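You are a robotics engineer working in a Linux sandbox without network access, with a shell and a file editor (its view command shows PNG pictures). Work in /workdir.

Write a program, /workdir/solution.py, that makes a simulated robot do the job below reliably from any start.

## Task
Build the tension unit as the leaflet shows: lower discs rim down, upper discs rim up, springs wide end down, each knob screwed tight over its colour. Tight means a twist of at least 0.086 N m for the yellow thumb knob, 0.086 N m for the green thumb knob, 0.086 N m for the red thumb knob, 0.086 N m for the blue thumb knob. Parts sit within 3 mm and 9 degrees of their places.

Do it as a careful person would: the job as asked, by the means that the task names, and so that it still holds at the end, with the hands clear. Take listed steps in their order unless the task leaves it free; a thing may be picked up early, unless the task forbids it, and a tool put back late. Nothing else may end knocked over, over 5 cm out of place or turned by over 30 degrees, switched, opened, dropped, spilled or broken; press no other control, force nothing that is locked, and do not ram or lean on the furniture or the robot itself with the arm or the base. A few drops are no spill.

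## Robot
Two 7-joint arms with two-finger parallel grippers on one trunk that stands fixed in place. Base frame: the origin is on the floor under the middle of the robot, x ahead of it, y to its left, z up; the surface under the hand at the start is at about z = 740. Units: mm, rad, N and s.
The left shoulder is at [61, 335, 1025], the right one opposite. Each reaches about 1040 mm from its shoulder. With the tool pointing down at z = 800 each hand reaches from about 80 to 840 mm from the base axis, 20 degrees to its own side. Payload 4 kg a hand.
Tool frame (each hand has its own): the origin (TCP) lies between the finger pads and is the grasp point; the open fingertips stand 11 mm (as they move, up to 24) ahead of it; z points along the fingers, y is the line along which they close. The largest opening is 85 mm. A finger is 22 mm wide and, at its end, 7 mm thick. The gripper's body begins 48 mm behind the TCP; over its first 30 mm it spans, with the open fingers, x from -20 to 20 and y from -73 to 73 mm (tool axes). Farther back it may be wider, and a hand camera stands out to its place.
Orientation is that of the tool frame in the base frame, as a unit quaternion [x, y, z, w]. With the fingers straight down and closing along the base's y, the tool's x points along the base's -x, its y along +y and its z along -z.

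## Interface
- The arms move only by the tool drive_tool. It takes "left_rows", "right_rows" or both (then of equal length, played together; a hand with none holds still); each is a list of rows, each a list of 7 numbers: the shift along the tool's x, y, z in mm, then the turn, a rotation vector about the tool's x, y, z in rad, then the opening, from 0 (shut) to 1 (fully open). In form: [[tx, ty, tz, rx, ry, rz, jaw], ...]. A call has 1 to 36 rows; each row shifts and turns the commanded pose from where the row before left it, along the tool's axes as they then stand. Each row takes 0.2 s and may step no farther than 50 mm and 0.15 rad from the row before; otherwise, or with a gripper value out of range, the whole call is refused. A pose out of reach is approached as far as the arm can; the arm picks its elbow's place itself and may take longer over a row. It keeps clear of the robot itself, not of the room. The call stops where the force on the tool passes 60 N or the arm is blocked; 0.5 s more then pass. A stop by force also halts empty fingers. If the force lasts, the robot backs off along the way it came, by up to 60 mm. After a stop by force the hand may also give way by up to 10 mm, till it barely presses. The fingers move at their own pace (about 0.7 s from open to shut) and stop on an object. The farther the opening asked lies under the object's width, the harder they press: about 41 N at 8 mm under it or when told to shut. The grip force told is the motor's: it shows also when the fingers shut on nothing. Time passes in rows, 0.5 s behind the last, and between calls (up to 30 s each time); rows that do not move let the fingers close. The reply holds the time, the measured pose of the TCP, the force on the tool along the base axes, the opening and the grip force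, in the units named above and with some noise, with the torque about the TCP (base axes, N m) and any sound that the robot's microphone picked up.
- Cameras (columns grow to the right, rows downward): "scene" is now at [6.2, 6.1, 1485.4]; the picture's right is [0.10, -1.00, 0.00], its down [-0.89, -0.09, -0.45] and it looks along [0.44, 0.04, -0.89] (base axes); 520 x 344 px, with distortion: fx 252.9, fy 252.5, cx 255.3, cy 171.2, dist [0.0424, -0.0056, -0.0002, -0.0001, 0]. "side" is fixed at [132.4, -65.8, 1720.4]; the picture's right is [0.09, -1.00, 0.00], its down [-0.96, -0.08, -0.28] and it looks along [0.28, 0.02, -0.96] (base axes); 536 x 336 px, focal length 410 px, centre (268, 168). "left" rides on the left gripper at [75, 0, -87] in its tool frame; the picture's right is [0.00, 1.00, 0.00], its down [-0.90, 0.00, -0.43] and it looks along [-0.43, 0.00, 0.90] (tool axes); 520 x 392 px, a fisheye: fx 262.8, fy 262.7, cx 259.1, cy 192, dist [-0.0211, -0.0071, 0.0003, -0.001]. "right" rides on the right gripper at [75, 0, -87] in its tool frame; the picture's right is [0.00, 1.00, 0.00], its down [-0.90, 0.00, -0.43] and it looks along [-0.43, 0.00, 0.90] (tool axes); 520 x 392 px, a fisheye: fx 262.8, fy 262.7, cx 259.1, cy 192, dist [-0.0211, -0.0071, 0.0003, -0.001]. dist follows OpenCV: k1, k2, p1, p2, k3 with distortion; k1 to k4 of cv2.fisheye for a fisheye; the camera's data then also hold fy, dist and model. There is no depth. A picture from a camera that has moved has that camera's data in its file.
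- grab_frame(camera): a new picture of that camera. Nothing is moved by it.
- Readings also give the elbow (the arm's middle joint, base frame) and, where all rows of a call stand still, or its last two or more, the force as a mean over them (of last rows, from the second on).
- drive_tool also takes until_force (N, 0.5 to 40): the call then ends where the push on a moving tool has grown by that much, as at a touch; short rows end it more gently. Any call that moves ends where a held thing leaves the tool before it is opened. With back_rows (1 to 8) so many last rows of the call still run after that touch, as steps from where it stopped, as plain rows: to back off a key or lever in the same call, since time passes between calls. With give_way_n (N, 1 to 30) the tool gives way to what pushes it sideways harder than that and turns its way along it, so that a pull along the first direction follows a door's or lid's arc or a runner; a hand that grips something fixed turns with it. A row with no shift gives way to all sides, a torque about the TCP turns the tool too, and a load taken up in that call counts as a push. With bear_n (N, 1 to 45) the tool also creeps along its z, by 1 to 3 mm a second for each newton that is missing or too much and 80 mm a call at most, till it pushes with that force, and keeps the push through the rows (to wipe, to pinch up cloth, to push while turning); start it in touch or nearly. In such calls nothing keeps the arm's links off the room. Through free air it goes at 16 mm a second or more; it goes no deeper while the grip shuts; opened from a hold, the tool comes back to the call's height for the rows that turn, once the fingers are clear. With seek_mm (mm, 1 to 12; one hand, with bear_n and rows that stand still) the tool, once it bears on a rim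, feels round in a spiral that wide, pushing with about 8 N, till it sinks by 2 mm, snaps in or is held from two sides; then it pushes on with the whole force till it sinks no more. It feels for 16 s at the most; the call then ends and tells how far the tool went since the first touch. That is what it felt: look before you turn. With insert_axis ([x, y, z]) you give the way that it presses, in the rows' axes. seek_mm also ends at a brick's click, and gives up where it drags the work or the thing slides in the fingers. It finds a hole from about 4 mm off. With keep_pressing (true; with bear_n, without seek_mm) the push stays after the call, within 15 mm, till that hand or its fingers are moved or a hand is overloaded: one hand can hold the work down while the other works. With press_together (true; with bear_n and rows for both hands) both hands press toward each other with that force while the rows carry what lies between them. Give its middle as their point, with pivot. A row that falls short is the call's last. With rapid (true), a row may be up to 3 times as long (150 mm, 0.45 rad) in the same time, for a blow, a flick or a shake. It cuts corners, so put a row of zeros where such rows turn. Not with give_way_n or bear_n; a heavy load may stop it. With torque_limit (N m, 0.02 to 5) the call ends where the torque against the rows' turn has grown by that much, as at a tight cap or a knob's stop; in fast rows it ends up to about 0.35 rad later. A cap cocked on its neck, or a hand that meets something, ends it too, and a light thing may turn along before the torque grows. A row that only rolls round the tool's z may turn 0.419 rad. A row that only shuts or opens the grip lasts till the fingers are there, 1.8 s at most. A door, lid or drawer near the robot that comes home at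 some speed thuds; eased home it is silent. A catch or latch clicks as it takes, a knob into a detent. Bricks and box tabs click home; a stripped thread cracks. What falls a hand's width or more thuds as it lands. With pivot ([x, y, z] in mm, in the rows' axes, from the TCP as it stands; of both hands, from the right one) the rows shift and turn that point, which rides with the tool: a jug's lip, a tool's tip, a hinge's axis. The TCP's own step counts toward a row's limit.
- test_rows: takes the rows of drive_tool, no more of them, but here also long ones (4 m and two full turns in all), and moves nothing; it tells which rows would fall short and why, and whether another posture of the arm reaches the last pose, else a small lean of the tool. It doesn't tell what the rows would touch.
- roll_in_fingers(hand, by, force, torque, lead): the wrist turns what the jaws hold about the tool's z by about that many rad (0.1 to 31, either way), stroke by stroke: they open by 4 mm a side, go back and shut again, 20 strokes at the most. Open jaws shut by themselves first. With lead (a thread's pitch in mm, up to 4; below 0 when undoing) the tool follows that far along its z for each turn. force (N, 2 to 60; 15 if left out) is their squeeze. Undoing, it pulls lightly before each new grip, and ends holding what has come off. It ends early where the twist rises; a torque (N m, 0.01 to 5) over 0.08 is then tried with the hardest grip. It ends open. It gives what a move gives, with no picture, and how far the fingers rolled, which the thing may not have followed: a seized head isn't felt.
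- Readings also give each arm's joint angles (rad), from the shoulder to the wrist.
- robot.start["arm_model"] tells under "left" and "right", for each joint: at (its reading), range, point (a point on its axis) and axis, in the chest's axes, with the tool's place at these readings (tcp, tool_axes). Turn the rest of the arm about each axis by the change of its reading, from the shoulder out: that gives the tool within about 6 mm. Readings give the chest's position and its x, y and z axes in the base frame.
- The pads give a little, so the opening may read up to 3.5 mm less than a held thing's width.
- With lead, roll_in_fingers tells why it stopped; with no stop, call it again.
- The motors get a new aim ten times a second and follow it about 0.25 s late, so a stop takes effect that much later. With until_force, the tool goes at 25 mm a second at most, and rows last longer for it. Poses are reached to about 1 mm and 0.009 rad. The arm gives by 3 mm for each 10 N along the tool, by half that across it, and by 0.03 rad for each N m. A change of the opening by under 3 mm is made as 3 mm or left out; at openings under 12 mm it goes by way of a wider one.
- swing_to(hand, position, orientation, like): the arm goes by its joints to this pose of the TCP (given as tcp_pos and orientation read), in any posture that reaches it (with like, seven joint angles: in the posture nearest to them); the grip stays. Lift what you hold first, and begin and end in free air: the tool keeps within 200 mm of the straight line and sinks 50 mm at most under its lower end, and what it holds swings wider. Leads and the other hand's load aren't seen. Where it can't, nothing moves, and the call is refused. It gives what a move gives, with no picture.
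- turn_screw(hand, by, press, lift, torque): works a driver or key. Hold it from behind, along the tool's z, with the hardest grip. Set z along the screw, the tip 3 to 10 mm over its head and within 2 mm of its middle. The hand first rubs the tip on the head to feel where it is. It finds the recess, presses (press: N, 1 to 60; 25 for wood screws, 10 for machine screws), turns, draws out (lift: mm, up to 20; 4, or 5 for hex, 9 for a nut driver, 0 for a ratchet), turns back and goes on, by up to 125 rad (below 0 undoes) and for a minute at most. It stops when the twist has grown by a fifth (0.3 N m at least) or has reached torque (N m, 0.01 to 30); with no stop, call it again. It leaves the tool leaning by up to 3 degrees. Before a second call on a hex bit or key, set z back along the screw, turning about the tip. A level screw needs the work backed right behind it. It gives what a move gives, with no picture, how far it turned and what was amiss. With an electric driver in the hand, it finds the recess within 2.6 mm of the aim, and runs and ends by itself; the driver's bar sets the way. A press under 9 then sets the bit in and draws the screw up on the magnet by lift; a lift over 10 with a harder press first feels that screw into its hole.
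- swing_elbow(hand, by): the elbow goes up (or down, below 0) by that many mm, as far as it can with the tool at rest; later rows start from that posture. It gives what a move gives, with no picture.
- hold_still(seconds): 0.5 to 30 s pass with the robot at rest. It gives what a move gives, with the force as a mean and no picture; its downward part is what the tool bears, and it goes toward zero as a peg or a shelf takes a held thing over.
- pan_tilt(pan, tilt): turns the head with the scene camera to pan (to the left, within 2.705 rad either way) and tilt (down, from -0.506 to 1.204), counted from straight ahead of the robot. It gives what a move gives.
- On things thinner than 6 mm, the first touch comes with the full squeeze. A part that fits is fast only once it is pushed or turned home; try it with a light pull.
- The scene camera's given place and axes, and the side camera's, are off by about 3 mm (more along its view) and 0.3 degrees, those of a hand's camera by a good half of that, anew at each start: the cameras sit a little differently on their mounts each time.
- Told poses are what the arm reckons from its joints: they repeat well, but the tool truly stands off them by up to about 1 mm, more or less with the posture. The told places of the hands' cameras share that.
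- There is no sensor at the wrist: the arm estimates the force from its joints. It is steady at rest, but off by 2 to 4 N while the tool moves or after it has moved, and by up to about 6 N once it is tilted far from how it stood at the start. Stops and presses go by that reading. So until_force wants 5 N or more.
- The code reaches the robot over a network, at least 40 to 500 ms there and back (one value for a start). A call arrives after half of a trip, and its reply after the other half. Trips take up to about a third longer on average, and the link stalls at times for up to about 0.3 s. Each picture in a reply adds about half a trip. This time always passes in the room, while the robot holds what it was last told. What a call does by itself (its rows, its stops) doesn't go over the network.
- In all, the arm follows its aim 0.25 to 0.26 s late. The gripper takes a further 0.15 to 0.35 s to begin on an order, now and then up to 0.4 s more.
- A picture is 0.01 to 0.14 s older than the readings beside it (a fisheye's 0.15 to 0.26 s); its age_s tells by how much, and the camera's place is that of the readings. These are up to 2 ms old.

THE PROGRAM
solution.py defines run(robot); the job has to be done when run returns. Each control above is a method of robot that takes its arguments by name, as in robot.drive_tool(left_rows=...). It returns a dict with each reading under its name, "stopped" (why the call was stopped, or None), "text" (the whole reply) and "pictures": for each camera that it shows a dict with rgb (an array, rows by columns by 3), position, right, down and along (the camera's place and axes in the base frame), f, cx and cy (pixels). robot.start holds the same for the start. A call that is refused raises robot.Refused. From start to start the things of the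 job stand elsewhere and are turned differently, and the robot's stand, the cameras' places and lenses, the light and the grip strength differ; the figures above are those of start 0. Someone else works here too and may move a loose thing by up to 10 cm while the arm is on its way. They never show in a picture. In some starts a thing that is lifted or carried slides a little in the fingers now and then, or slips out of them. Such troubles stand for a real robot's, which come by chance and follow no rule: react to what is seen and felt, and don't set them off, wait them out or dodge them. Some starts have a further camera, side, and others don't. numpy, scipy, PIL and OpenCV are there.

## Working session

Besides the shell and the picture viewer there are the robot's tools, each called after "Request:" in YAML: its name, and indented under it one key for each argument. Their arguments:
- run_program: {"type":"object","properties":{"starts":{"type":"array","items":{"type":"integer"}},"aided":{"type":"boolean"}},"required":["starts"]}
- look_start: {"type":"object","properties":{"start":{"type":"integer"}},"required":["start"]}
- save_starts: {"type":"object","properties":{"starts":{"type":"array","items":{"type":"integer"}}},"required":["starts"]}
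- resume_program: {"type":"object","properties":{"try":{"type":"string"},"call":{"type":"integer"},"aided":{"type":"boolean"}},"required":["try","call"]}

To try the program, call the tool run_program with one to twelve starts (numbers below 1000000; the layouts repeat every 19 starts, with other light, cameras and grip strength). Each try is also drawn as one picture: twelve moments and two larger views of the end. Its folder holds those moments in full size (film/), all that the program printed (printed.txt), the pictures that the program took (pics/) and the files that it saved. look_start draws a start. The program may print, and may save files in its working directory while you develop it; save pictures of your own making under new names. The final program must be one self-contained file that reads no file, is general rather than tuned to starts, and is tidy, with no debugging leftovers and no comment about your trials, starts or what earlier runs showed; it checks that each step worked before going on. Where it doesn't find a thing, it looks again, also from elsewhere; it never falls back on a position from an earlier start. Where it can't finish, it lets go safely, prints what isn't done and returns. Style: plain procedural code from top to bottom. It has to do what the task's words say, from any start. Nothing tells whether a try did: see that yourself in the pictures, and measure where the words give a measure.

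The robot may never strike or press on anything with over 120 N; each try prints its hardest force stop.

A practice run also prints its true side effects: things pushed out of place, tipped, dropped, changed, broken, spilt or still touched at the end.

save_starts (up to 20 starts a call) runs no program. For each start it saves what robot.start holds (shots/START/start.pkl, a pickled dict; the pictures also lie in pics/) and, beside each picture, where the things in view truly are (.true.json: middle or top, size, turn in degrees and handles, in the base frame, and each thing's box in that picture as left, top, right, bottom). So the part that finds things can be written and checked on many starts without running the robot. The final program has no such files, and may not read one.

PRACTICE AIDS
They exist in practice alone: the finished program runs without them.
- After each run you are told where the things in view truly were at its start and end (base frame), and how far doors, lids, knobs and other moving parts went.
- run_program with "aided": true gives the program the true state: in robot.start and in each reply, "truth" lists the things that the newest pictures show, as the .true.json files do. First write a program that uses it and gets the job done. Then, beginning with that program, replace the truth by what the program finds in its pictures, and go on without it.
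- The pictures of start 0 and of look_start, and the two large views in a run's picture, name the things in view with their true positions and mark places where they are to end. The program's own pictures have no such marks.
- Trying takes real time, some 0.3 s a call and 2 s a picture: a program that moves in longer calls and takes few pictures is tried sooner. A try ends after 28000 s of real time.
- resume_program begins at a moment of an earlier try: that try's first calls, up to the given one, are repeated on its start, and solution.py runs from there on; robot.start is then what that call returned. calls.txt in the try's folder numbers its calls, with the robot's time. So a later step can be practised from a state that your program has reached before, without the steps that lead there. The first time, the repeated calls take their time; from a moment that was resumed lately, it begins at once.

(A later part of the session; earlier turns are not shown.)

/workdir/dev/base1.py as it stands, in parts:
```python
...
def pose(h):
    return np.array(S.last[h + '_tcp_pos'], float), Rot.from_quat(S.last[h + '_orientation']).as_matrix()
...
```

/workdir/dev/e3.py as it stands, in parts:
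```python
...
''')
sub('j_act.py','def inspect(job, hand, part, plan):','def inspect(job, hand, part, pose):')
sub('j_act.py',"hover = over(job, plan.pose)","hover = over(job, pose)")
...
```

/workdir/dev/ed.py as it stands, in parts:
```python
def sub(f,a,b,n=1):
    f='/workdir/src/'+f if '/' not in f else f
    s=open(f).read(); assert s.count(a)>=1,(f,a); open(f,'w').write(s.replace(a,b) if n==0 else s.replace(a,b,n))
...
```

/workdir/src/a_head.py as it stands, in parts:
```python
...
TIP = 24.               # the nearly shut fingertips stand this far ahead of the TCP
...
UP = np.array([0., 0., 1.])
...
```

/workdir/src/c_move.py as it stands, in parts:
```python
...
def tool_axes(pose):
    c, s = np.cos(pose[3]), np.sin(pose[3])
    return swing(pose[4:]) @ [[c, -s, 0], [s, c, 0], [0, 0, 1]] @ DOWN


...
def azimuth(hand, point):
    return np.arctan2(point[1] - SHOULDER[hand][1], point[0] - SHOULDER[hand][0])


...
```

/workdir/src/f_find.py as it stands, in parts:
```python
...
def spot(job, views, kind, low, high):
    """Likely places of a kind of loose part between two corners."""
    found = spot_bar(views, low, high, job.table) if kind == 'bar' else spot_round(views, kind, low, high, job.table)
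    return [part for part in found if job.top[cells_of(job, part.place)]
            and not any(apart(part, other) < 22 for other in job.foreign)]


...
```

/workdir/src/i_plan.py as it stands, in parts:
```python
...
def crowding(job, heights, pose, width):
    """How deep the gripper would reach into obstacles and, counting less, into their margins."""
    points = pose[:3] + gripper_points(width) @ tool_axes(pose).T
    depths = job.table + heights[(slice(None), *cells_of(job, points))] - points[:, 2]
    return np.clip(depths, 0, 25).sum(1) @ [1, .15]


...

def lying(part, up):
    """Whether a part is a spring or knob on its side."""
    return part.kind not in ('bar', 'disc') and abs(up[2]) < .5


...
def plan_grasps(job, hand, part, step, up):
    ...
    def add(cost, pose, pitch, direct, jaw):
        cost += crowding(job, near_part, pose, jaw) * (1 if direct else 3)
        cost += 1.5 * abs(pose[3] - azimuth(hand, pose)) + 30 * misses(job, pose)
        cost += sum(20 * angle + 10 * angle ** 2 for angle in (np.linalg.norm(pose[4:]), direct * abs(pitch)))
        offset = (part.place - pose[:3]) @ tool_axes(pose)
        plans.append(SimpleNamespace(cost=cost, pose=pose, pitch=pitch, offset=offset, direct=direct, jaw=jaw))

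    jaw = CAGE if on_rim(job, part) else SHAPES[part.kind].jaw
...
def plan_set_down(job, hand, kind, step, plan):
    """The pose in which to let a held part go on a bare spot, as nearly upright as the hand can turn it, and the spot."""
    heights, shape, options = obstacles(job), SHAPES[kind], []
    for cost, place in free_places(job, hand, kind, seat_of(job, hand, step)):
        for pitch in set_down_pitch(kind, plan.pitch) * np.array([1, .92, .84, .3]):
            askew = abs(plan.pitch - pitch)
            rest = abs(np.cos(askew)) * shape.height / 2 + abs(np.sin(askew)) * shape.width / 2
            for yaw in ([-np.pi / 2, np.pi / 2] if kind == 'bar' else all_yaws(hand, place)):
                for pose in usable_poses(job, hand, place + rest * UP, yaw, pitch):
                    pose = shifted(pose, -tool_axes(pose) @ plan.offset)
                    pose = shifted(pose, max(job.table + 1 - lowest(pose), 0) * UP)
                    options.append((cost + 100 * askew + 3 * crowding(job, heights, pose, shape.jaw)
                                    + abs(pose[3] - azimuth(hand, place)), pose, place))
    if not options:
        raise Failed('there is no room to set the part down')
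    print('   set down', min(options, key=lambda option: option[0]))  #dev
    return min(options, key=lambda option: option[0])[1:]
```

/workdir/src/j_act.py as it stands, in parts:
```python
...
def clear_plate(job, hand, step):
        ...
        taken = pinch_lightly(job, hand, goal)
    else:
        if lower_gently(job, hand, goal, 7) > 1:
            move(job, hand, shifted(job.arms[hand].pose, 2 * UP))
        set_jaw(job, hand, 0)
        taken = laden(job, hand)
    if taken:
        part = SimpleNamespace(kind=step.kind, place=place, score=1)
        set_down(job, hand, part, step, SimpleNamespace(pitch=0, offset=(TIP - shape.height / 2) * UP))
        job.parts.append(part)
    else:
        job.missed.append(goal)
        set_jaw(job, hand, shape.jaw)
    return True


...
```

```bash
cd /workdir; cat src/e_colour.py src/f_find.py src/g_fit.py src/h_survey.py
```

```text
# ---------------------------------------------------------------- colours

def chroma(rgb):
    """Red and blue against green, on a scale that does not depend on the exposure."""
    logs = np.log(rgb + 4)
    return logs[..., ::2] - logs[..., 1:2]


def colour_cast(views, base):
    """How far a camera shows the bare table before the base from its usual hue."""
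    strip = level_grid(base[:2] - [190, 150], base[:2] + [-60, 150], base[2] - PLATE, 4)
    hues = np.concatenate([chroma(sample(view.rgb, project(view, strip))).reshape(-1, 2) for view in views])
    return np.median(hues[hues[:, 0] < -.02], 0) - HUES['table']


def past_fingers(view, width):
    """The pixels of a hand camera that show neither the gripper nor the rim of the lens."""
    pixels = np.moveaxis(np.indices(view.rgb.shape[1::-1]), 0, -1).swapaxes(0, 1)
    local = rays(view, pixels) @ view.axes.T
    direction = local @ CAMERA_AXES
    x, y, _ = np.moveaxis(CAMERA + direction * ((TIP - CAMERA[2]) / np.maximum(direction[..., 2:], .01)), -1, 0)
    return ((x > 14) | ((abs(y) < width / 2 - 2) & (x > -45))) & (local[..., 2] > .47)


def sharpness(light):
    """A map of sharp edges, which shadows do not have."""
    return np.clip((morph(np.log(light + 4), cv2.MORPH_GRADIENT, 1) - .12) / .1, 0, 1)


def dark_coils(light):
    """A map of small, sharply drawn patches that are darker than their surroundings."""
    logs = np.log(light + 4)
    dark = np.clip((morph(logs, cv2.MORPH_CLOSE, 14) - logs - .18) / .2, 0, 1)
    return morph(morph(np.minimum(dark, sharpness(light)), cv2.MORPH_CLOSE, 6), cv2.MORPH_OPEN, 2.3)


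def classify(view, cast, width):
    """Adds maps of how much each pixel looks like each material; glaring white counts as metal."""
    rgb = cv2.GaussianBlur(view.rgb, (0, 0), .6)
    hue = (chroma(rgb) - cast) * np.clip((250 - rgb.min(-1, keepdims=True)) / 50, 0, 1)
    gaps = np.array([np.linalg.norm(hue - usual, axis=-1) for usual in HUES.values()], np.float32)
    shares = np.exp((gaps.min(0) - gaps) / .04)
    seen = past_fingers(view, width).astype(np.float32)
    maps = dict(zip(HUES, seen * shares / shares.sum(0)))
    maps['table'] += maps.pop('bench')
    view.maps = {**maps, 'floor': maps['table'] + maps['wood'], 'seen': seen, 'light': rgb.mean(-1),
                 'sharp': sharpness(rgb.mean(-1)), 'spring': seen * dark_coils(rgb.mean(-1)),
                 'disc': morph(morph(maps['metal'], cv2.MORPH_OPEN, 2), cv2.MORPH_CLOSE, 7)}
    return view


# ---------------------------------------------------------------- finding parts

def top_view(views, grid, name):
    """A map's values at the points of a grid, as a mean in which near views count most."""
    total, weights = 0, 1e-9
    for view in views:
        pixels = project(view, grid)
        weight = (sample(view.maps['seen'], pixels) > .99) * (200 / np.linalg.norm(grid - view.origin, axis=-1)) ** 6
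        total, weights = total + weight * sample(view.maps[name], pixels), weights + weight
    return (total / weights).astype(np.float32)


def ring_mean(image, inner, outer):
    return cv2.filter2D(image, -1, ring_kernel(inner, outer, CELL))


def spot_round(views, kind, low, high, table):
    """Likely places of a kind of round part between two corners: its material with bare floor round it."""
    grid = level_grid(low, high, table + (19 if kind == 'disc' else 12), CELL)
    inner, outer, clear = {'disc': (6, 10.5, 16), 'spring': (0, 4.5, 10.5)}.get(kind, (0, 9, 17))
    floor, wood, metal, seen = (top_view(views, grid, name) for name in ('floor', 'wood', 'metal', 'seen'))
    material = metal if kind == 'disc' else top_view(views, grid, kind)
    around = ring_mean(seen, clear, clear + 5) + .05
    score = ring_mean(material, inner, outer) * ring_mean(floor, clear, clear + 5) / np.maximum(around, .6)
    if kind == 'spring':
        score *= np.minimum(ring_mean(metal + floor - wood, 0, 6.5) / .6, 1)
    peaks = (score == cv2.dilate(score, np.ones((11, 11)))) & (score > {'disc': .62, 'spring': .7}.get(kind, .5))
    wood = ring_mean(wood, clear, clear + 5) / around
    return [SimpleNamespace(kind=kind, place=grid[i, j], axis=None, score=score[i, j], wood=wood[i, j])
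            for i, j in np.argwhere(peaks)]


def spot_bar(views, low, high, table):
    """The likeliest place of the bar between two corners: a strip of metal with bare floor on both sides."""
    grid = level_grid(np.subtract(low, 100), np.add(high, 100), table + SHAPES['bar'].height, CELL)
    metal, floor, seen = (top_view(views, grid, name) for name in ('metal', 'floor', 'seen'))
    offsets = np.moveaxis(np.mgrid[-55:56, -55:56], 0, -1) * CELL
    best = SimpleNamespace(score=0)
    for yaw in np.radians(np.arange(0, 180, 3)):
        along, across = abs(offsets @ heading(yaw)[:2]), abs(offsets @ heading(yaw + np.pi / 2)[:2])
        strip = (along < BAR_LENGTH / 2 - 3) & (across < 4.5)
        border = (along < BAR_LENGTH / 2 + 14) & (across < 16) & ((along > BAR_LENGTH / 2 + 4) | (across > 11))
        strip, border = (mask.astype(np.float32) / mask.sum() for mask in (strip, border))
        score = cv2.filter2D(metal + .6 * (1 - seen), -1, strip) * cv2.filter2D(floor + .6 * (1 - seen), -1, border)
        score = score[50:-50, 50:-50]
        if score.max() > best.score:
            place = grid[50:, 50:][np.unravel_index(score.argmax(), score.shape)] - UP * SHAPES['bar'].height / 2
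            best = SimpleNamespace(kind='bar', place=place, axis=None, yaw=yaw, score=score.max(), wood=0)
    return [best] if best.score > .55 else []


def spot(job, views, kind, low, high):
    """Likely places of a kind of loose part between two corners."""
    found = spot_bar(views, low, high, job.table) if kind == 'bar' else spot_round(views, kind, low, high, job.table)
    return [part for part in found if job.top[cells_of(job, part.place)]
            and not any(apart(part, other) < 22 for other in job.foreign)]


def cells_of(job, points):
    """The indices of points in the maps of the table."""
    cells = np.clip(np.round((points[..., :2] - job.grid[0, 0, :2]) / CELL), 0, np.array(job.grid.shape[:2]) - 1)
    return tuple(cells.astype(int).T)


def apart(part, other):
    return np.linalg.norm(part.place[:2] - other.place[:2])


def outline_points(kind, centre, axis):
    """Points on the circles that bound a round part."""
    across = np.linalg.svd(axis[None])[2][1:]
    spokes = heading(np.linspace(0, 2 * np.pi, 20, endpoint=False))[:, :2] @ across
    return np.concatenate([centre + along * axis + radius * spokes for radius, along in SHAPES[kind].profile])


def fit_outline(views, part, table):
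    """The centre and axis with which a round part best covers its material in the views, and the misfit."""
    normals = heading(np.linspace(0, 2 * np.pi, 24, endpoint=False))[:, :2].T
    supports = table + np.array([0] * int(part.wood < .6) + [TRAY] * int(part.wood > .15))
    may_lean = part.wood > .1 and (part.kind != 'disc' or part.wood < .45)
    windows = []
    for view in views:
        size = (18 if part.kind == 'spring' else 24) * view.focal[0] / np.linalg.norm(part.place - view.origin)
        steps = np.arange(-size, size, 1.5)
        pixels = np.stack(np.meshgrid(steps, steps), -1) + project(view, part.place)
        seen = sample(view.maps['seen'], pixels) > .99
        windows.append((view, pixels[seen] @ normals, sample(view.maps[part.kind], pixels)[seen]))

    def misfit(x, turn):
        axis = turn @ swing(x[3:5]) @ UP
        points = outline_points(part.kind, x[:3], axis)
        gaps = [np.clip(.5 + x[5] - (reach - (project(view, points) @ normals).max(0)).max(1) / 2, 0, 1) - share
                for view, reach, share in windows]
        afloat = min(points[:, 2].min() - supports, key=abs)
        on_peg = part.kind == 'disc' and part.wood > .15 and afloat > 0
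        leaning = x[3:5] if abs(turn[2, 2]) > .5 else [axis[2] - turn[2, 2]]
        return np.concatenate(gaps + [[x[5], 0 if on_peg else afloat], np.divide(leaning, .2 if may_lean else .04)])

    lying = (np.pi / 2 + TAPER) * heading(np.arange(8) * np.pi / 4)
    fits = []
    for turn in map(swing, [[0, 0]] if part.kind == 'disc' else [[0, 0], [np.pi, 0], *lying]):
        for support in supports:
            z = support - outline_points(part.kind, np.zeros(3), turn @ UP)[:, 2].min()
            fit = least_squares(misfit, np.r_[part.place[:2], z, 0, 0, 0], args=(turn,), x_scale=[1, 1, 1, .1, .1, .3],
                                ftol=1e-3, max_nfev=20)
            fits.append((fit.cost, fit.x[:3], turn @ swing(fit.x[3:5]) @ UP))
    print('   costs', [(round(float(c), 1), round(float(a[2]), 2), round(p[2])) for c, p, a in sorted(fits, key=lambda f: f[0])[:5]])  #dev
    cost, centre, axis = min(fits, key=lambda fit: fit[0] * (1 if fit[2][2] > .9 else 1.2))
    return centre, axis, 2 * cost / (sum(share.sum() for _, _, share in windows) + 1)


def rim_contrast(views, centre, axis):
    """How much brighter a disc's edge is than the band within it: a rim that stands up shows so."""
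    spokes = (outline_points('disc', np.zeros(3), axis)[:20] + axis) / SHAPES['disc'].profile[0][0]
    rings = centre + spokes[:, None] * np.array([10., 10.5, 11.5, 12.])[:, None]
    blue = np.log(np.concatenate([sample(view.rgb, project(view, rings))[..., 2] for view in views]) + 4)
    return np.median(blue[:, 2:].mean(1) - blue[:, :2].mean(1))


def hub_height(views, centre, axis):
    """How far a disc's hole lies above its rim, along the axis."""
    heights = np.arange(-8, 12, .5)
    circle = outline_points('disc', np.zeros(3), axis)[:20] + axis
    hole = centre + heights[:, None, None] * axis + np.concatenate([share * circle for share in (.08, .16, .24, .3)])
    return heights[np.argmin(sum(sample(view.maps['metal'], project(view, hole)).mean(1) for view in views))]


def hole_light(views, centre, table):
    """How bright the floor shows through a lying disc's hole: under a dish with its rim down it is dark."""
    spokes = heading(np.linspace(0, 2 * np.pi, 24, endpoint=False))
    middles = level_grid(centre[:2] - 2.5, centre[:2] + 2.6, centre[2] + 3, .5).reshape(-1, 1, 3)
    around = np.r_[centre[:2], table] + spokes[None] * 19
    return np.mean([sample(view.maps['light'], project(view, middles + 1.2 * spokes)).mean(1).min()
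                    / np.median(sample(view.maps['light'], project(view, around))) for view in views])


def measure_round(views, part, table):
    """Sets a round part's place and axis from close views; returns whether it looks as it should."""
    place, axis, misfit = fit_outline(views, part, table)
    if abs(axis[2]) > np.cos(.25 if part.kind == 'disc' else .15):
        axis = np.sign(axis[2]) * UP
    if part.kind == 'disc' and axis[2] == 1:
        print('   rim', rim_contrast(views, place, axis), hub_height(views, place, axis), place[2], hole_light(views, place, table))  #dev
        if part.wood > .15 and place[2] > table + ON_PEG - 6:
            raised = hub_height(views, place, axis) - 7 * rim_contrast(views, place, axis) - (place[2] - table - ON_PEG)
            axis = UP if raised > 2.5 else -UP
            place[2] = table + ON_PEG - 1.5 * axis[2]
        else:
            axis = UP if hole_light(views, place, table) < .72 else -UP
            place += 1.8 * axis
    print('   fit', part.kind, place, axis, 'misfit %.3f' % misfit, 'moved', place - part.place)  #dev
    part.place, part.axis = place, axis
    return misfit < (.3 if part.kind == 'disc' else .4) and table - 2 < place[2] < table + 55


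def find_hole(view, place, yaw):
    """The pixel of the darkest dot on the bar near a place, and how dark it is."""
    along, across = np.meshgrid(np.arange(-16, 16.1, .25), np.arange(-8, 8.1, .25), indexing='ij')
    pixels = project(view, place + along[..., None] * heading(yaw) + across[..., None] * heading(yaw + np.pi / 2))
    light = cv2.GaussianBlur(sample(view.maps['light'], pixels), (0, 0), 4)
    flanks = np.minimum.reduce([np.roll(light, 22, 0), np.roll(light, -22, 0), np.roll(light, 17, 1), np.roll(light, -17, 1)])
    darkness = ((flanks - light) / (flanks + 10) * (sample(view.maps['seen'], pixels) > .99))[22:-22, 17:-17]
    index = np.unravel_index(darkness.argmax(), darkness.shape)
    return pixels[22:, 17:][index], darkness[index]


def measure_bar(views, part, table):
    """Sets the bar's place, yaw and upward axis from its two holes; returns whether they were seen."""
    holes = []
    for end in (-1, 1):
        guess = part.place + end * BAR_HOLE * heading(part.yaw) + UP * SHAPES['bar'].height / 2
        dots = [(view, *find_hole(view, guess, part.yaw)) for view in views]
        print('   holes', [(round(float(d), 2), on_level(v, p, guess[2])) for v, p, d in dots])  #dev
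        dots = [(view, pixel) for view, pixel, darkness in dots if darkness > .15]
        if not dots:
            return False
        holes.append(least_squares(lambda x: np.concatenate(
            [project(view, x) - pixel for view, pixel in dots] + [[(x[2] - guess[2]) / 20]]), guess).x)
    holes = np.array(holes)
    print('   bar', holes.ravel(), np.linalg.norm(holes[1] - holes[0]))  #dev
    along = holes[1] - holes[0]
    part.yaw = np.arctan2(along[1], along[0])
    slope = along[2] / np.linalg.norm(along)
    part.axis = UP if abs(slope) < .06 else UP * np.sqrt(1 - slope ** 2) - slope * heading(part.yaw)
    part.place = holes.mean(0) - part.axis * SHAPES['bar'].height / 2
    return abs(np.linalg.norm(along) - 2 * BAR_HOLE) < 3


# ---------------------------------------------------------------- looking over the table

def look(job, hand):
    arm = job.arms[hand]
    return classify(make_view(take_picture(job, hand), arm.mount), arm.cast, opening(job, hand))


def photograph(job, hand, stations):
    """Pictures from stations given as (ahead of the base, aside, height, roll, pitch)."""
    pictures = []
    for ahead, aside, height, roll, pitch in stations:
        point = np.array([job.base[0] + ahead, job.base[1] + SIDE[hand] * aside, job.table + height])
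        travel(job, hand, make_pose(point, wrist_yaw(hand, point, roll), pitch), jaw=FULL_OPENING, rest=1)
        pictures.append(take_picture(job, hand))
    return pictures


def find_base(job):
    """A first place for the base: from the pictures at the start, else by turning the head."""
    pictures = list(job.robot.start['pictures'].values())
    for pan in (.3, 0., .6, -.3, None):
        score, base = max((spot_base(make_view(picture)) for picture in pictures), key=lambda match: match[0])
        if score > 1:
            return base
        if pan is not None:
            job.robot.pan_tilt(pan=pan, tilt=1.)
            pictures = [take_picture(job, 'scene')]
    raise Failed('the base is not found')


def calibrate(job, hand):
    """Learns where this arm finds the base and its own camera; returns its views of the table."""
    change_to(job, hand)
    arm = job.arms[hand]
    pictures = photograph(job, hand, CLOSE_STATIONS + WIDE_STATIONS[hand])
    matches = sorted((spot_base(make_view(picture)) for picture in pictures[:4]), key=lambda match: -match[0])
    arm.base, arm.mount = fit_base(pictures, np.median([base for _, base in matches[:3]], 0))
    print('CAL', hand, arm.base, np.degrees(arm.base[3]), arm.mount[:3], np.degrees(arm.mount[3:]))  #dev
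    views = [make_view(picture, arm.mount) for picture in pictures]
    arm.cast = colour_cast(views, arm.base)
    return [classify(view, arm.cast, FULL_OPENING) for view in views]


def ring_colours(views, base):
    """The colour round each post, leftmost first."""
    rings = post_places(base)[:, None] + 14 * heading(np.linspace(0, 2 * np.pi, 24))
    shares = [top_view(views, rings, colour).mean(1) for colour in KNOBS]
    colours = [KNOBS[index] for index in np.argmax(shares, 0)]
    if len(set(colours)) < 4:
        raise Failed('the colours of the rings are not clear')
    return colours


def map_floor(job, views, centre, radius):
    """Notes, near a centre, where the views show the bare table, a tray or some thing."""
    seen, table = top_view(views, job.grid, 'seen'), top_view(views, job.grid, 'table')
    wood = top_view(views, job.grid + TRAY * UP, 'wood')
    fresh = (seen > .9) & (np.linalg.norm(job.grid[..., :2] - centre[:2], axis=-1) < radius)
    job.relief[fresh] = np.where(table > .35, 0, np.where(wood > .35, TRAY, 25))[fresh]


def from_base(job, points):
    """How far points lie behind the row of posts, and along it from its middle."""
    offsets = points - job.base[:3]
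    return offsets @ heading(job.base[3]), abs(offsets @ heading(job.base[3] + np.pi / 2))


def map_table_top(job):
    """The cells behind the table's front edge that the base and its feet leave free."""
    ahead, aside = from_base(job, job.grid)
    bare = morph(morph(np.uint8(job.relief == 0), cv2.MORPH_OPEN, 3), cv2.MORPH_CLOSE, 15)
    return (morph(np.maximum.accumulate(bare), cv2.MORPH_ERODE, 2) > 0) & ((abs(ahead) > 14) | (aside > 136))


def map_tall_things(job, views):
    """Heights of the base, of bulky things beside it and of the leaflets that lean back behind it."""
    ahead, aside = from_base(job, job.grid)
    covered = (job.relief > TRAY) & (np.max([top_view([view], job.grid, 'table') for view in views], 0) < .5)
    feet = cv2.morphologyEx(np.uint8(covered & (ahead > 55)), cv2.MORPH_OPEN, np.ones((7, 31)))
    tall = np.minimum(2.2 * CELL * np.maximum.accumulate(feet).cumsum(0), 270)
    bulky = morph(morph(np.uint8((job.relief > TRAY) & job.top), cv2.MORPH_CLOSE, 5), cv2.MORPH_OPEN, 10)
    tall = np.maximum(tall, HOVER * np.maximum(bulky * (aside > 280), aside > 410))
    tall[(abs(ahead - 5) < 38) & (aside < 114)] = PLATE
    tall[(abs(ahead - PINS_BEHIND) < 7) & (aside < BAR_LENGTH / 2)] = PLATE + 20
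    for post in post_places(job.base):
        tall[np.linalg.norm(job.grid[..., :2] - post[:2], axis=-1) < 13] = POST_TOP + 12
    return tall


def list_parts(job, views, kinds):
    corners = job.grid[0, 0], job.grid[-1, -1]
    return [part for kind in kinds for part in spot(job, views, kind, corners[0][:2], corners[1][:2])]


def survey(job):
    """Finds the base, the parts and what stands in the way; sets aside what only looks like a part."""
    job.base = find_base(job)
    views = []
    for hand in ('right', 'left'):
        views += calibrate(job, hand)
        job.base = job.arms[hand].base
    job.table = np.mean([arm.base[2] for arm in job.arms.values()]) - PLATE
    job.colours = ring_colours(views, job.base)
    job.grid = level_grid(job.base[:2] - [260, 420], job.base[:2] + [300, 480], job.table, CELL)
    job.relief = np.zeros(job.grid.shape[:2])
    map_floor(job, views, job.base, np.inf)
    job.top = map_table_top(job)
    job.tall = map_tall_things(job, views)
    job.parts = list_parts(job, views, ('bar', 'disc', 'spring') + KNOBS)
    surplus = []
    for kind, count in (('disc', 8), ('spring', 4), *zip(KNOBS, [1] * 4)):
        alike = [part for part in job.parts if part.kind == kind]
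        trayed = [part for part in alike if part.wood > .25 and count > 1]
        alike.sort(key=lambda part: min((apart(part, other) for other in trayed), default=0) / 100 - part.score)
        surplus += alike[count:]
    for part in surplus:
        forget(job, part)
    job.foreign = [thing for thing in surplus if all(apart(thing, part) > 30 for part in job.parts)]
    for part in job.parts: print('PART', part.kind, part.place, '%.2f' % part.score, '%.2f' % part.wood)  #dev
    for part in job.foreign: print('FOREIGN', part.kind, part.place, '%.2f' % part.score)  #dev


def look_from(job, hand, stations):
    arm = job.arms[hand]
    return [classify(make_view(picture, arm.mount), arm.cast, FULL_OPENING) for picture in photograph(job, hand, stations)]


def search(job, hand, kind, stations):
    """Looks over the table anew for a kind of part."""
    change_to(job, hand)
    views = look_from(job, hand, stations)
    map_floor(job, views, job.arms[hand].pose, 150)
    note(job, views[0], kind, list_parts(job, views, [kind]))


def odd_cells(job, views, base, kind):
    """A grid on the plate and, where no stack hides it, how much each cell fails to show the bare plate."""
    cells = level_grid((-28, -102), (33 if kind == 'bar' else 19, 103), 2, CELL)
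    grid = base[:3] + cells @ Rotation.from_rotvec(base[3] * UP).as_matrix().T

    def from_posts(points):
        return np.linalg.norm(points[..., :2] - post_places(base)[:, None, None, :2], axis=-1)

    odd, counts, radii = 0, 0, from_posts(grid)
    for view in views:
        rise = (view.origin - grid) / (view.origin - grid)[..., 2:]
        seen = np.all([from_posts(grid + height * rise).min(0) > (15 if height < 16 or kind in KNOBS else 10)
                       for height in range(0, 48, 5)], 0)
        seen &= (top_view([view], grid, 'seen') > .9) & (abs(radii.min(0) - RING_RADIUS) > 2.5)
        rings = sum(top_view([view], grid, colour) * (radius < RING_RADIUS) for colour, radius in zip(job.colours, radii))
        white = (top_view([view], grid, 'metal') + top_view([view], grid, 'wood')) * (radii.min(0) > RING_RADIUS)
        odd = odd + seen * np.maximum(1 - rings - white, top_view([view], grid, 'sharp'))
        counts = counts + seen
    return grid, odd / np.maximum(counts, 1)


def spot_on_plate(job, hand, kind):
    """The place of a part that lies loose on the base's plate, or None."""
    grid, odd = odd_cells(job, look_from(job, hand, PLATE_STATIONS), job.arms[hand].base, kind)
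    kernel = np.ones((4, 70)) / 280 if kind == 'bar' else ring_kernel(0, SHAPES[kind].width / 2, CELL)
    score = cv2.filter2D(odd, -1, kernel, borderType=cv2.BORDER_CONSTANT)
    print('   stray', score.max(), grid[np.unravel_index(score.argmax(), score.shape)])  #dev
    return grid[np.unravel_index(score.argmax(), score.shape)] if score.max() > .16 else None


def count_near(places, part):
    return sum(np.linalg.norm(place[:2] - part.place[:2]) < 12 for place in places)


def note(job, view, kind, found):
    """Adds the parts found, unless close looks keep finding nothing there; drops known ones that are seen to be gone."""
    known = [part for part in job.parts if part.kind == kind]
    job.parts += [part for part in found if all(apart(part, other) > 15 for other in known) and count_near(job.vacant, part) < 3]
    for part in known:
        bare = top_view([view], part.place + level_grid((-6, -6), (7, 7), 0, 3), 'floor').mean() > .9
        if bare and all(apart(part, other) > 15 for other in found):
            forget(job, part)


def forget(job, part):
    job.parts = [known for known in job.parts if known is not part]
```

```bash
cd /workdir; cat dev/harness.py; echo ------; cat dev/sc1.py; echo ------; cat dev/sc3.py; echo -----; cat dev/cyc.py; cat lg.sh ev.sh; ls; ls dev; ls runs 2>/dev/null | tail -20
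```

```text
# ---- dev harness
import time as _time
DEV = {}
np.set_printoptions(suppress=True, precision=2, linewidth=200)
class _Spy:
    def __init__(s, robot):
        s._r = robot; s.start = robot.start; s.Refused = robot.Refused; s.n = 0; s.truth = []; s.drop = None
    def hook(s, job, hand, tag, step=None):
        if tag == 'picked':
            s.drop = DEV['drop'](job, hand, step) if 'drop' in DEV else None; s.arm = job.arms[hand]
        if tag == 'screw': return DEV.get('noscrew')
    def __getattr__(s, name):
        f = getattr(s._r, name)
        def call(**kw):
            if s.drop is not None and name == 'drive_tool':
                key = [k for k in kw if 'rows' in k][0]; rows = kw[key]; p, a, path = s.arm.place, s.arm.axes, []
                for x in rows: p, a = p + a @ x[:3], a @ Rotation.from_rotvec(x[3:6]).as_matrix(); path.append(p)
                k = int(s.drop * len(rows)) if s.drop < 1 else int(np.argmax(np.linalg.norm((np.array(path) - p)[:, :2], axis=1) < s.drop)); s.drop = None
                rows = [list(x) for x in (rows + [[0] * 7] * 3)[:k + 3]]
                for x in rows[k:]: x[6] = .5
                print('   DROP at row', k, 'of', len(kw[key])); f(**{key: rows}); r = f(**{key: [[0] * 7]}); r['stopped'] = 'dropped'; s.n += 2
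            else: r = f(**kw); s.n += 1
            if 'truth' in r: s.truth = r['truth']
            if name == 'grab_frame':
                print('   #%d pic %s t=%s' % (s.n, kw['camera'], r.get('t'))); return r
            h = kw.get('hand') or ('left' if 'left_rows' in kw else 'right')
            extra = [l for l in r['text'].split('\n') if not l.startswith(('t:', 'left', 'right', 'chest', 'head', 'truth'))]
            if h + '_tcp_pos' not in r: print('   #%d' % s.n, name, r['text']); return r
            R = Rotation.from_quat(r[h + '_orientation']).as_matrix()
            print('   #%d t=%.1f %s %s n=%d %s' % (s.n, r['t'], name[:5], h[0], len(kw.get(h + '_rows', [])), {k: v for k, v in kw.items() if 'rows' not in k and k != 'hand'} or ''),
                  r[h + '_tcp_pos'], 'yaw %.3f z(%.3f %.3f)' % (np.arctan2(-R[0, 1], R[1, 1]), R[0, 2], R[1, 2]), 'op', r[h + '_opening'], 'g', r[h + '_grip_force'],
                  'F', r[h + '_wrist_force'], 'Tz', r[h + '_ft_torque'][2], 'q', np.array(r[h + '_joint angles'][2:]), [e[:110] for e in extra] or '')
            return r
        return call
_run = run
def run(robot):
    try: _run(_Spy(robot))
    except Exception:
        import traceback; print('CRASH', traceback.format_exc())
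    print('cpu', round(_time.process_time(), 1)); print(('.' * 100 + '\n') * DEV.get('dots', 22))
------

# scenario: forced drops
_rng = None; _count = {}
def _drop(job, hand, step):
    _count[step.name] = _count.get(step.name, 0) + 1
    if _count[step.name] > 1 or _rng.random() > {'bar': .5, 'disc': .45, 'spring': .4}.get(step.kind, .4): return None
    return float(_rng.choice([40, 40, 5])) if _rng.random() < .4 else float(_rng.uniform(.1, .7))
DEV.update(drop=_drop, noscrew=True)
_run1 = run
def run(robot):
    global _rng
    _rng = np.random.default_rng(int(robot.start['pictures']['scene']['rgb'].sum())); _run1(robot)
------

# scenario: drop one kind of part over the table again and again
_home = bring_home; _n = [0]
def bring_home(job, hand, step, plan):
    if not plan.direct: return False
    _n[0] += 1; print('STOOD', _n[0])
    if _n[0] % 6 == 0: return _home(job, hand, step, plan)
    p = job.base[:3] + [_rng.uniform(-110, -70), _rng.uniform(-70, 70), 0]; p[2] = job.table + 60
    pose = job.arms[hand].pose
    goal = make_pose(p, wrist_yaw(hand, p, _rng.uniform(1, 2.5)), -.9)
    move(job, hand, over(job, pose), over(job, goal), goal); set_jaw(job, hand, 45)
    return False
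_steps = make_steps
def make_steps(colours):
    s = _steps(colours); return [s[9], s[10], s[13]]
DEV.update(noscrew=True, dots=0)
start_thread = lambda job, hand, goal: True
_run1 = run
def run(robot):
    global _rng
    _rng = np.random.default_rng(int(robot.start['pictures']['scene']['rgb'].sum())); _run1(robot)
    print(('.' * 100 + '\n') * 22)
-----
import re,sys
for r in sys.argv[1:]:
    print('==',r); s=''
    for l in open('/workdir/runs/%s/printed.txt'%r).read().replace('np.float64','').replace('array','').split('\n'):
        if l.startswith(('STOOD','STEP')): print(s); s=l[:14]+': '
        m=re.search(r'fit (\w+) \[(.*?)\] \[(.*?)\] misfit (\S+)',l)
        if m:
            p=[float(v) for v in m.group(2).split()]; a=float(m.group(3).split()[2])
            s+=' | %s(%d,%d)%s'%('U' if a==1 else 'D' if a==-1 else 'L' if abs(a)<.5 else 'T',p[0],p[1],'' if float(m.group(4))<.12 else '~'+m.group(4)[1:4])
        m=re.search(r'plan namespace\(cost=\(?([-\d.]+).*pitch=\(?([-\d.e]+)',l)
        if m: s+=' c%d p%.2f'%(float(m.group(1)),float(m.group(2))); 
        m=re.search(r'set down \(\(?([-\d.]+)\)?, \(\[(.*?)\]',l)
        if m:
            p=[float(v) for v in m.group(2).split(',')]; z=p[2]; s+=' sd(%d,%d)%.2f'%(p[0],p[1],(p[4]**2+p[5]**2)**.5)
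        m=re.search(r"until_force': 8\} \[(.*?)\]",l)
        if m and 'sd' in s: s+=' %+.0f'%(float(m.group(1).split(',')[2])-z)
        if 'MISSED' in l: s+=' MISS'
        if 'left the tool' in l: s+=' SLIP'
        if 'near None' in l: s+=' none'
        if l.startswith('   clear'): s+=' clear'+l.split()[-1][:4]
        if 'passed its limit' in l or 'blocked' in l: s+=' FORCE'
    print(s)
#!/bin/bash
# lg.sh run from to : compact log
sed -e 's/np.float64//g; s/np.float32//g; s/the commanded pose is now the measured one//; s/ drive / /; s/array//g' runs/$1/printed.txt | grep -v '^\.\.\.\.' | awk -v a="${2:-CAL}" -v b="${3:-zzzz}" '$0~a{p=1} p&&$0~b&&!($0~a){exit} p' | cut -c1-${W:-230}
#!/bin/bash
# ev.sh run [from] [to]: events only
W=400 ./lg.sh $1 "${2:-STEP}" "${3:-zzzz}" | grep -v " pic \|hook\|costs\|holes\|^   rim" | awk '!/^   #/ || /passed its limit|blocked|left the tool|seek|short|thud/' | sed -e "s/plan namespace//; s/, offset=.*direct=/ /; s/\['stops so far[^']*', //; s/stopped in row//; s/ moved .*//; s/\(\.[0-9][0-9]\)[0-9]*/\1/g; s/  */ /g; s/{'bear_n.*} / SEEK /" | cut -c1-${W:-150}
dev
ev.sh
lg.sh
mk.sh
pics
runs
shots
solution.py
src
start0
tr.py
v
base0.py
base1.py
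bases.pkl
cal_015_start0.pkl
cal_015_start4.pkl
cal_015_start7.pkl
cal_016_start1.pkl
cal_016_start11.pkl
cal_016_start12.pkl
cal_016_start13.pkl
cal_016_start15.pkl
cal_016_start2.pkl
cal_016_start3.pkl
cal_016_start6.pkl
cal_016_start8.pkl
cal_017_start14.pkl
cal_017_start16.pkl
cal_017_start17.pkl
cal_017_start18.pkl
camt.py
collect1.py
core.py
cyc.py
d014.pkl
depths.py
e1.py
e2.py
e3.py
e4.py
e5.py
e6.py
e7.py
ed.py
harness.py
job_015_start0.pkl
job_015_start4.pkl
job_015_start7.pkl
job_016_start1.pkl
job_016_start12.pkl
job_016_start15.pkl
job_016_start6.pkl
lib.py
mini.py
mont.py
sc1.py
sc2.py
sc3.py
sol_023.py
src_023
t1.py
t10.py
t11.py
t12.py
t13.py
t14.py
t15.py
t16.py
t17.py
t18.py
t19.py
t2.py
t20.py
t21.py
t22.py
t23.py
t24.py
t25.py
t26.py
t27.py
t28.py
t29.py
t3.py
t30.py
t31.py
t4.py
t40.py
t41.py
t42.py
t43.py
t44.py
t45.py
t46.py
t5.py
t6.py
t7.py
t8.py
t9.py
023_start28
023_start29
023_start30
024_start14
025_start14
026_start14
027_start14
028_start14
029_start14
030_start14
030_start16
030_start17
030_start18
031_start3
031_start8
032_start3
033_start11
033_start14
033_start3
033_start8
```

```bash
cd /workdir; python dev/cyc.py 033_start11 033_start8 | cut -c1-900; W=220 ./ev.sh 033_start11 | tail -40
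```

```text
== 033_start11

STEP spring at:  | U(348,-31) c3 p0.00
STOOD 1:  | L(394,230) c100 p-1.54 sd(310,119)1.19 -1 | U(305,107) c0 p0.00
STOOD 2:  | L(406,157) c118 p-1.57 sd(334,95)1.10 -0 | U(327,85) c0 p0.00
STOOD 3:  | L(366,92)~.24 c138 p-1.54 MISS | U(400,-32) c0 p0.00
STOOD 4:  | L(422,189) c179 p-1.86 sd(308,141)1.19 +1 +1 | L(301,130) c102 p-1.53 sd(334,69)1.00 -1 | U(332,62) c0 p0.00
STOOD 5:  | L(395,133)~.14 c150 p0.00 sd(306,149)0.00 -2 | L(302,151) c140 p0.00 sd(301,80)0.00 -2 | L(302,80) c140 p0.00 sd(301,152)0.00 -2 | L(301,151) c140 p0.00 sd(301,80)0.00 -2 | L(300,80) c140 p0.00 sd(301,152)0.00 -1 | L(301,152) c140 p0.00 sd(301,80)0.00 -2 | L(302,80) c140 p0.00 sd(301,152)0.00 -2 | L(301,151) c140 p0.00 sd(301,80)0.00 -2 | L(301,79) c140 p0.00 sd(301,152)0.00 -2 | L(301,151) c140 p0.00 sd(325,56)0.00 -2 | L(325,55) c140 p0.00 sd(301,128)0.00 -2 | L(301,127) c140 p0.00 sd(325,56)0.00 -2 | L(325,55) c140 p0.00 sd(301,128)0.00 -2 | L(301,128) c140 p0.00 sd(325,56)0.00 -2 | L(325,56) c140 p0.00 sd(301,128)0.00 -2 | L(301,127) c140 p0.00 sd(325,56)0.00 -2 | L(325,55) c140 p0.00 sd(301,128)0.00 -2 | L(300,127) c140 p0.00 sd(325,56)0.00 -2 | L(325,55) c140 p0.00 sd(301,128)0.00 -2 | L(302,127) c140 p0.00 sd(325,56)0.00 -2 | L(325,55) c140 p0.00 sd(301,128)0.00 -2 | L
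== 033_start8

STEP spring at:  | U(605,-100) c0 p0.00
STOOD 1:  | L(642,27) c147 p-0.04 sd(601,173)0.04 -2 | L(595,172) c100 p-1.53 sd(619,143)1.18 +1 | U(623,128) c0 p0.00
STOOD 2:  | L(615,177) c140 p0.00 sd(576,221)0.00 -2 | L(577,219) c140 p0.00 sd(624,149)0.00 -2 | L(623,149) c140 p0.00 sd(600,221)0.00 -2 | L(600,221) c140 p0.00 sd(624,149)0.00 -2 | L(625,149) c140 p0.00 sd(600,221)0.00 -3 | L(601,221) c140 p0.00 sd(624,149)0.00 -2 | L(624,149) c140 p0.00 sd(600,221)0.00 -2 | L(601,220) c140 p0.00 sd(624,149)0.00 -2 | L(626,148) c101 p-1.57 sd(606,237)1.10 +1 | U(602,226) c0 p0.00
STOOD 3:  | L(639,107) c116 p-1.53 sd(622,190)1.09 +0 | U(623,179) c0 p0.00
STOOD 4:  | L(606,192) c107 p-1.55 sd(619,143)1.18 -1 | U(623,128) c0 p0.00
STOOD 5:  | U(658,-103) c3 p0.08
STOOD 6: 
STEP spring at:  | U(709,-105) c14 p0.30
STOOD 7:  | T(669,1)~.18 c191 p-2.06 MISS | T(759,-108) c18 p0.25
STOOD 8:  | L(620,14) c104 p-1.54 sd(621,167)1.19 -1 | U(623,152) c0 p0.00
STOOD 9:  | L(608,111) c104 p-1.54 sd(622,191)1.09 +0 | U(623,182) c0 p0.00
STOOD 10:  | L(626,143) c102 p-1.53 sd(594,213)1.10 +1 +0 | U(597,202) c0 p0.00
STOOD 11:  none | L(670,1)~.16 c-35 p0.00 sd(630,148)0.00 -1 | L(628,147) c102 p-1.53 sd(594,213)1.10 +0 +0 | U(597,201) c0 p0.00
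STOOD 12: 
STEP knob at y:  | U(636,63) c5 p0.00
STOOD 13:  | L(627,154) c144 p0.00 sd(600,221)0.00 +3 +3 | L(599,220) c94 p-1.28 sd(621,164)1.19 -1 | U(623,150) c2 p0.00
STOOD 14:  | L(666,156) c146 p0.00 sd(618,102)0.00 +5 +5 | L(625,99) c140 p0.00 sd(624,173)0.00 +3 +3 | L(625,173) c92 p-1.32 sd(620,116)1.19 -1 | U(623,100) c2 p0.00
STOOD 15:  | L(619,114) c88 p-1.31 sd(597,188)1.19 +1 | U(598,173) c1 p0.00
STOOD 16:  | L(621,159) c140 p0.00 sd(600,221)0.00 +2 +2 +2 | L(601,220) c87 p-1.31 sd(621,164)1.19 -0 | U(623,150) c2 p0.00
STOOD 17:  | D(596,108) c213 p-2.44 sd(620,192)1.10 +3 +3 | L(622,166) c84 p-1.29 sd(620,116)1.19 -0 | U(623,101) c1 p0.00
STOOD 18: 
 hands [(37.1, 'left'), (45.9, 'right')]
 near (([0., 0., 4.]), 0.94)
 near (([-2., 0., 4.]), 0.94)
 fit spring [325.85 55.96 745.09] [-0.73 0.68 -0.11] misfit 0.02
 (cost=(140.18), pose=([325.85, 55.96, 764.33, -0.69, 0. , 0. ]), pitch=(0.0) False, jaw=35.0)
 set down ((-86.02), ([301.74, 128.34, 768.07, -0.58, 0. , 0. ]), ([301.74, 128.34, 739.83]))
 hands [(35.6, 'left'), (47.1, 'right')]
 near (([0., 0., 4.]), 0.94)
 near (([-2., 0., 4.]), 0.94)
 fit spring [301.38 128.63 745.74] [-0.72 0.68 -0.1 ] misfit 0.05
 (cost=(140.18), pose=([301.38, 128.63, 764.33, -0.58, 0. , 0. ]), pitch=(0.0) False, jaw=35.0)
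 set down ((-82.41), ([325.74, 56.34, 767.43, -0.69, 0. , 0. ]), ([325.74, 56.34, 739.83]))
 hands [(37.1, 'left'), (45.9, 'right')]
 near (([0., 0., 4.]), 0.94)
 near (([-2., 0., 4.]), 0.94)
 fit spring [325.75 56.25 745.33] [-0.72 0.69 -0.11] misfit 0.02
 (cost=(140.18), pose=([325.75, 56.25, 764.33, -0.69, 0. , 0. ]), pitch=(0.0) False, jaw=35.0)
 set down ((-86.02), ([301.74, 128.34, 767.84, -0.58, 0. , 0. ]), ([301.74, 128.34, 739.83]))
 hands [(35.6, 'left'), (47.1, 'right')]
 near (([ 2., -2., 4.]), 0.94)
 near (([ 2., -2., 4.]), 0.94)
 fit spring [304.49 126.17 745.47] [-0.81 0.57 -0.11] misfit 0.02
 (cost=(140.18), pose=([304.49, 126.17, 764.33, -0.58, 0. , 0. ]), pitch=(0.0) False, jaw=35.0)
 set down ((-82.41), ([325.74, 56.34, 767.69, -0.69, 0. , 0. ]), ([325.74, 56.34, 739.83]))
 hands [(37.1, 'left'), (45.9, 'right')]
 near (([0., 0., 4.]), 0.94)
 near (([-2., 0., 4.]), 0.93)
 fit spring [326.03 56.28 744.63] [-0.72 0.68 -0.11] misfit 0.04
 (cost=(140.18), pose=([326.03, 56.28, 764.33, -0.69, 0. , 0. ]), pitch=(0.0) False, jaw=35.0)
 set down ((-86.02), ([301.74, 128.34, 768.54, -0.58, 0. , 0. ]), ([301.74, 128.34, 739.83]))
 hands [(35.6, 'left'), (47.1, 'right')]
 near (([0., 0., 4.]), 0.94)
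 near (([-2., 0., 4.]), 0.94)
 fit spring [302.21 128.45 745.68] [-0.81 0.58 -0.1 ] misfit 0.02
 (cost=(140.18), pose=([302.21, 128.45, 764.33, -0.58, 0. , 0. ]), pitch=(0.0) False, jaw=35.0)
 set down ((-82.41), ([325.74, 56.34, 767.49, -0.69, 0. , 0. ]), ([325.74, 56.34, 739.83]))
Not done: spring at yellow, spring at green, knob at yellow (it did not work in many attempts)
cpu 126.7
```

```bash
cd /workdir/dev; python - <<'E'
from ed import *
sub('i_plan', """        offset = (part.place - pose[:3]) @ tool_axes(pose)
        plans.append(SimpleNamespace(cost=cost, pose=pose, pitch=pitch, offset=offset, direct=direct, jaw=jaw))
""", """        offset, held_up = np.array([part.place - pose[:3], up]) @ tool_axes(pose)
        plans.append(SimpleNamespace(cost=cost, pose=pose, pitch=pitch, offset=offset, up=held_up, direct=direct, jaw=jaw))
""")
sub('i_plan', """def lying(part, up):
    \"\"\"Whether a part is a spring or knob on its side.\"\"\"
    return part.kind not in ('bar', 'disc') and abs(up[2]) < .5
""", """def lying(kind, up):
    \"\"\"Whether a part is a spring or knob on its side.\"\"\"
    return kind not in ('bar', 'disc') and abs(up[2]) < .5
""")
sub('i_plan', "lying(part, up)", "lying(part.kind, up)", 0)
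sub('i_plan', """    \"\"\"The pose in which to let a held part go on a bare spot, as nearly upright as the hand can turn it, and the spot.\"\"\"
""", """    \"\"\"The pose in which to let a held part go on a bare spot, and the spot. The part is as nearly upright as the
    hand can turn it; one that stays on its side points away from the robot, which suits either wrist.\"\"\"
""")
sub('i_plan', """                    options.append((cost + 100 * askew + 3 * crowding(job, heights, pose, shape.jaw)
                                    + abs(pose[3] - azimuth(hand, place)), pose, place))
""", """                    up = tool_axes(pose) @ plan.up
                    options.append((cost + 100 * askew + 3 * crowding(job, heights, pose, shape.jaw)
                                    + abs(pose[3] - azimuth(hand, place)) + 10 * lying(kind, up) * (1 - up[0]), pose, place))
""")
sub('j_act', "SimpleNamespace(pitch=0, offset=(TIP - shape.height / 2) * UP)", "SimpleNamespace(pitch=0, offset=(TIP - shape.height / 2) * UP, up=-UP)")
E
cat ed.py; cd ..; grep -n "lying" src/*.py
```

```text
def sub(f,a,b,n=1):
    f='/workdir/src/'+f if '/' not in f else f
    s=open(f).read(); assert s.count(a)>=1,(f,a); open(f,'w').write(s.replace(a,b) if n==0 else s.replace(a,b,n))
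def repl(f,start,end,new):
    "replace from the line starting with start up to (not including) end"
    f='/workdir/src/'+f
    s=open(f).read(); a=s.index(start); b=s.index(end,a+1) if end else len(s); open(f,'w').write(s[:a]+new+s[b:])
src/g_fit.py:31:    lying = (np.pi / 2 + TAPER) * heading(np.arange(8) * np.pi / 4)
src/g_fit.py:33:    for turn in map(swing, [[0, 0]] if part.kind == 'disc' else [[0, 0], [np.pi, 0], *lying]):
src/g_fit.py:61:    """How bright the floor shows through a lying disc's hole: under a dish with its rim down it is dark."""
src/i_plan.py:91:def lying(part, up):
src/i_plan.py:110:    elif lying(part, up):
src/i_plan.py:136:    most_unturned = .7 if lying(part, up) else 1.2 if part.kind == 'disc' and not on_rim(job, part) else 1.62
src/i_plan.py:160:    if part.kind not in ('bar', 'disc') and (doubted or lying(part, up)):Traceback (most recent call last):
  File "<stdin>", line 2, in <module>
  File "/workdir/dev/ed.py", line 3, in sub
    s=open(f).read(); assert s.count(a)>=1,(f,a); open(f,'w').write(s.replace(a,b) if n==0 else s.replace(a,b,n))
      ~~~~^^^
FileNotFoundError: [Errno 2] No such file or directory: '/workdir/src/i_plan'
```

```bash
cd /workdir/dev; python - <<'E'
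from ed import *
sub('i_plan.py', """        offset = (part.place - pose[:3]) @ tool_axes(pose)
        plans.append(SimpleNamespace(cost=cost, pose=pose, pitch=pitch, offset=offset, direct=direct, jaw=jaw))
""", """        offset, held_up = np.array([part.place - pose[:3], up]) @ tool_axes(pose)
        plans.append(SimpleNamespace(cost=cost, pose=pose, pitch=pitch, offset=offset, up=held_up, direct=direct, jaw=jaw))
""")
sub('i_plan.py', """def lying(part, up):
    \"\"\"Whether a part is a spring or knob on its side.\"\"\"
    return part.kind not in ('bar', 'disc') and abs(up[2]) < .5
""", """def on_side(kind, up):
    \"\"\"Whether a part is a spring or knob that lies on its side.\"\"\"
    return kind not in ('bar', 'disc') and abs(up[2]) < .5
""")
sub('i_plan.py', "lying(part, up)", "on_side(part.kind, up)", 0)
sub('i_plan.py', """    \"\"\"The pose in which to let a held part go on a bare spot, as nearly upright as the hand can turn it, and the spot.\"\"\"
""", """    \"\"\"The pose in which to let a held part go on a bare spot, and the spot. The part is as nearly upright as the
    hand can turn it; one that stays on its side points away from the robot, which suits either wrist.\"\"\"
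""")
sub('i_plan.py', """                    options.append((cost + 100 * askew + 3 * crowding(job, heights, pose, shape.jaw)
                                    + abs(pose[3] - azimuth(hand, place)), pose, place))
""", """                    up = tool_axes(pose) @ plan.up
                    options.append((cost + 100 * askew + 3 * crowding(job, heights, pose, shape.jaw)
                                    + abs(pose[3] - azimuth(hand, place)) + 10 * on_side(kind, up) * (1 - up[0]), pose, place))
""")
sub('j_act.py', "SimpleNamespace(pitch=0, offset=(TIP - shape.height / 2) * UP)", "SimpleNamespace(pitch=0, offset=(TIP - shape.height / 2) * UP, up=-UP)")
E
cd ..; grep -n "on_side" src/*.py; ./mk.sh dev/sc3.py
```

```text
src/i_plan.py:91:def on_side(kind, up):
src/i_plan.py:110:    elif on_side(part.kind, up):
src/i_plan.py:136:    most_unturned = .7 if on_side(part.kind, up) else 1.2 if part.kind == 'disc' and not on_rim(job, part) else 1.62
src/i_plan.py:160:    if part.kind not in ('bar', 'disc') and (doubted or on_side(part.kind, up)):
src/i_plan.py:202:                                    + abs(pose[3] - azimuth(hand, place)) + 10 * on_side(kind, up) * (1 - up[0]), pose, place))
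1495 solution.py
```

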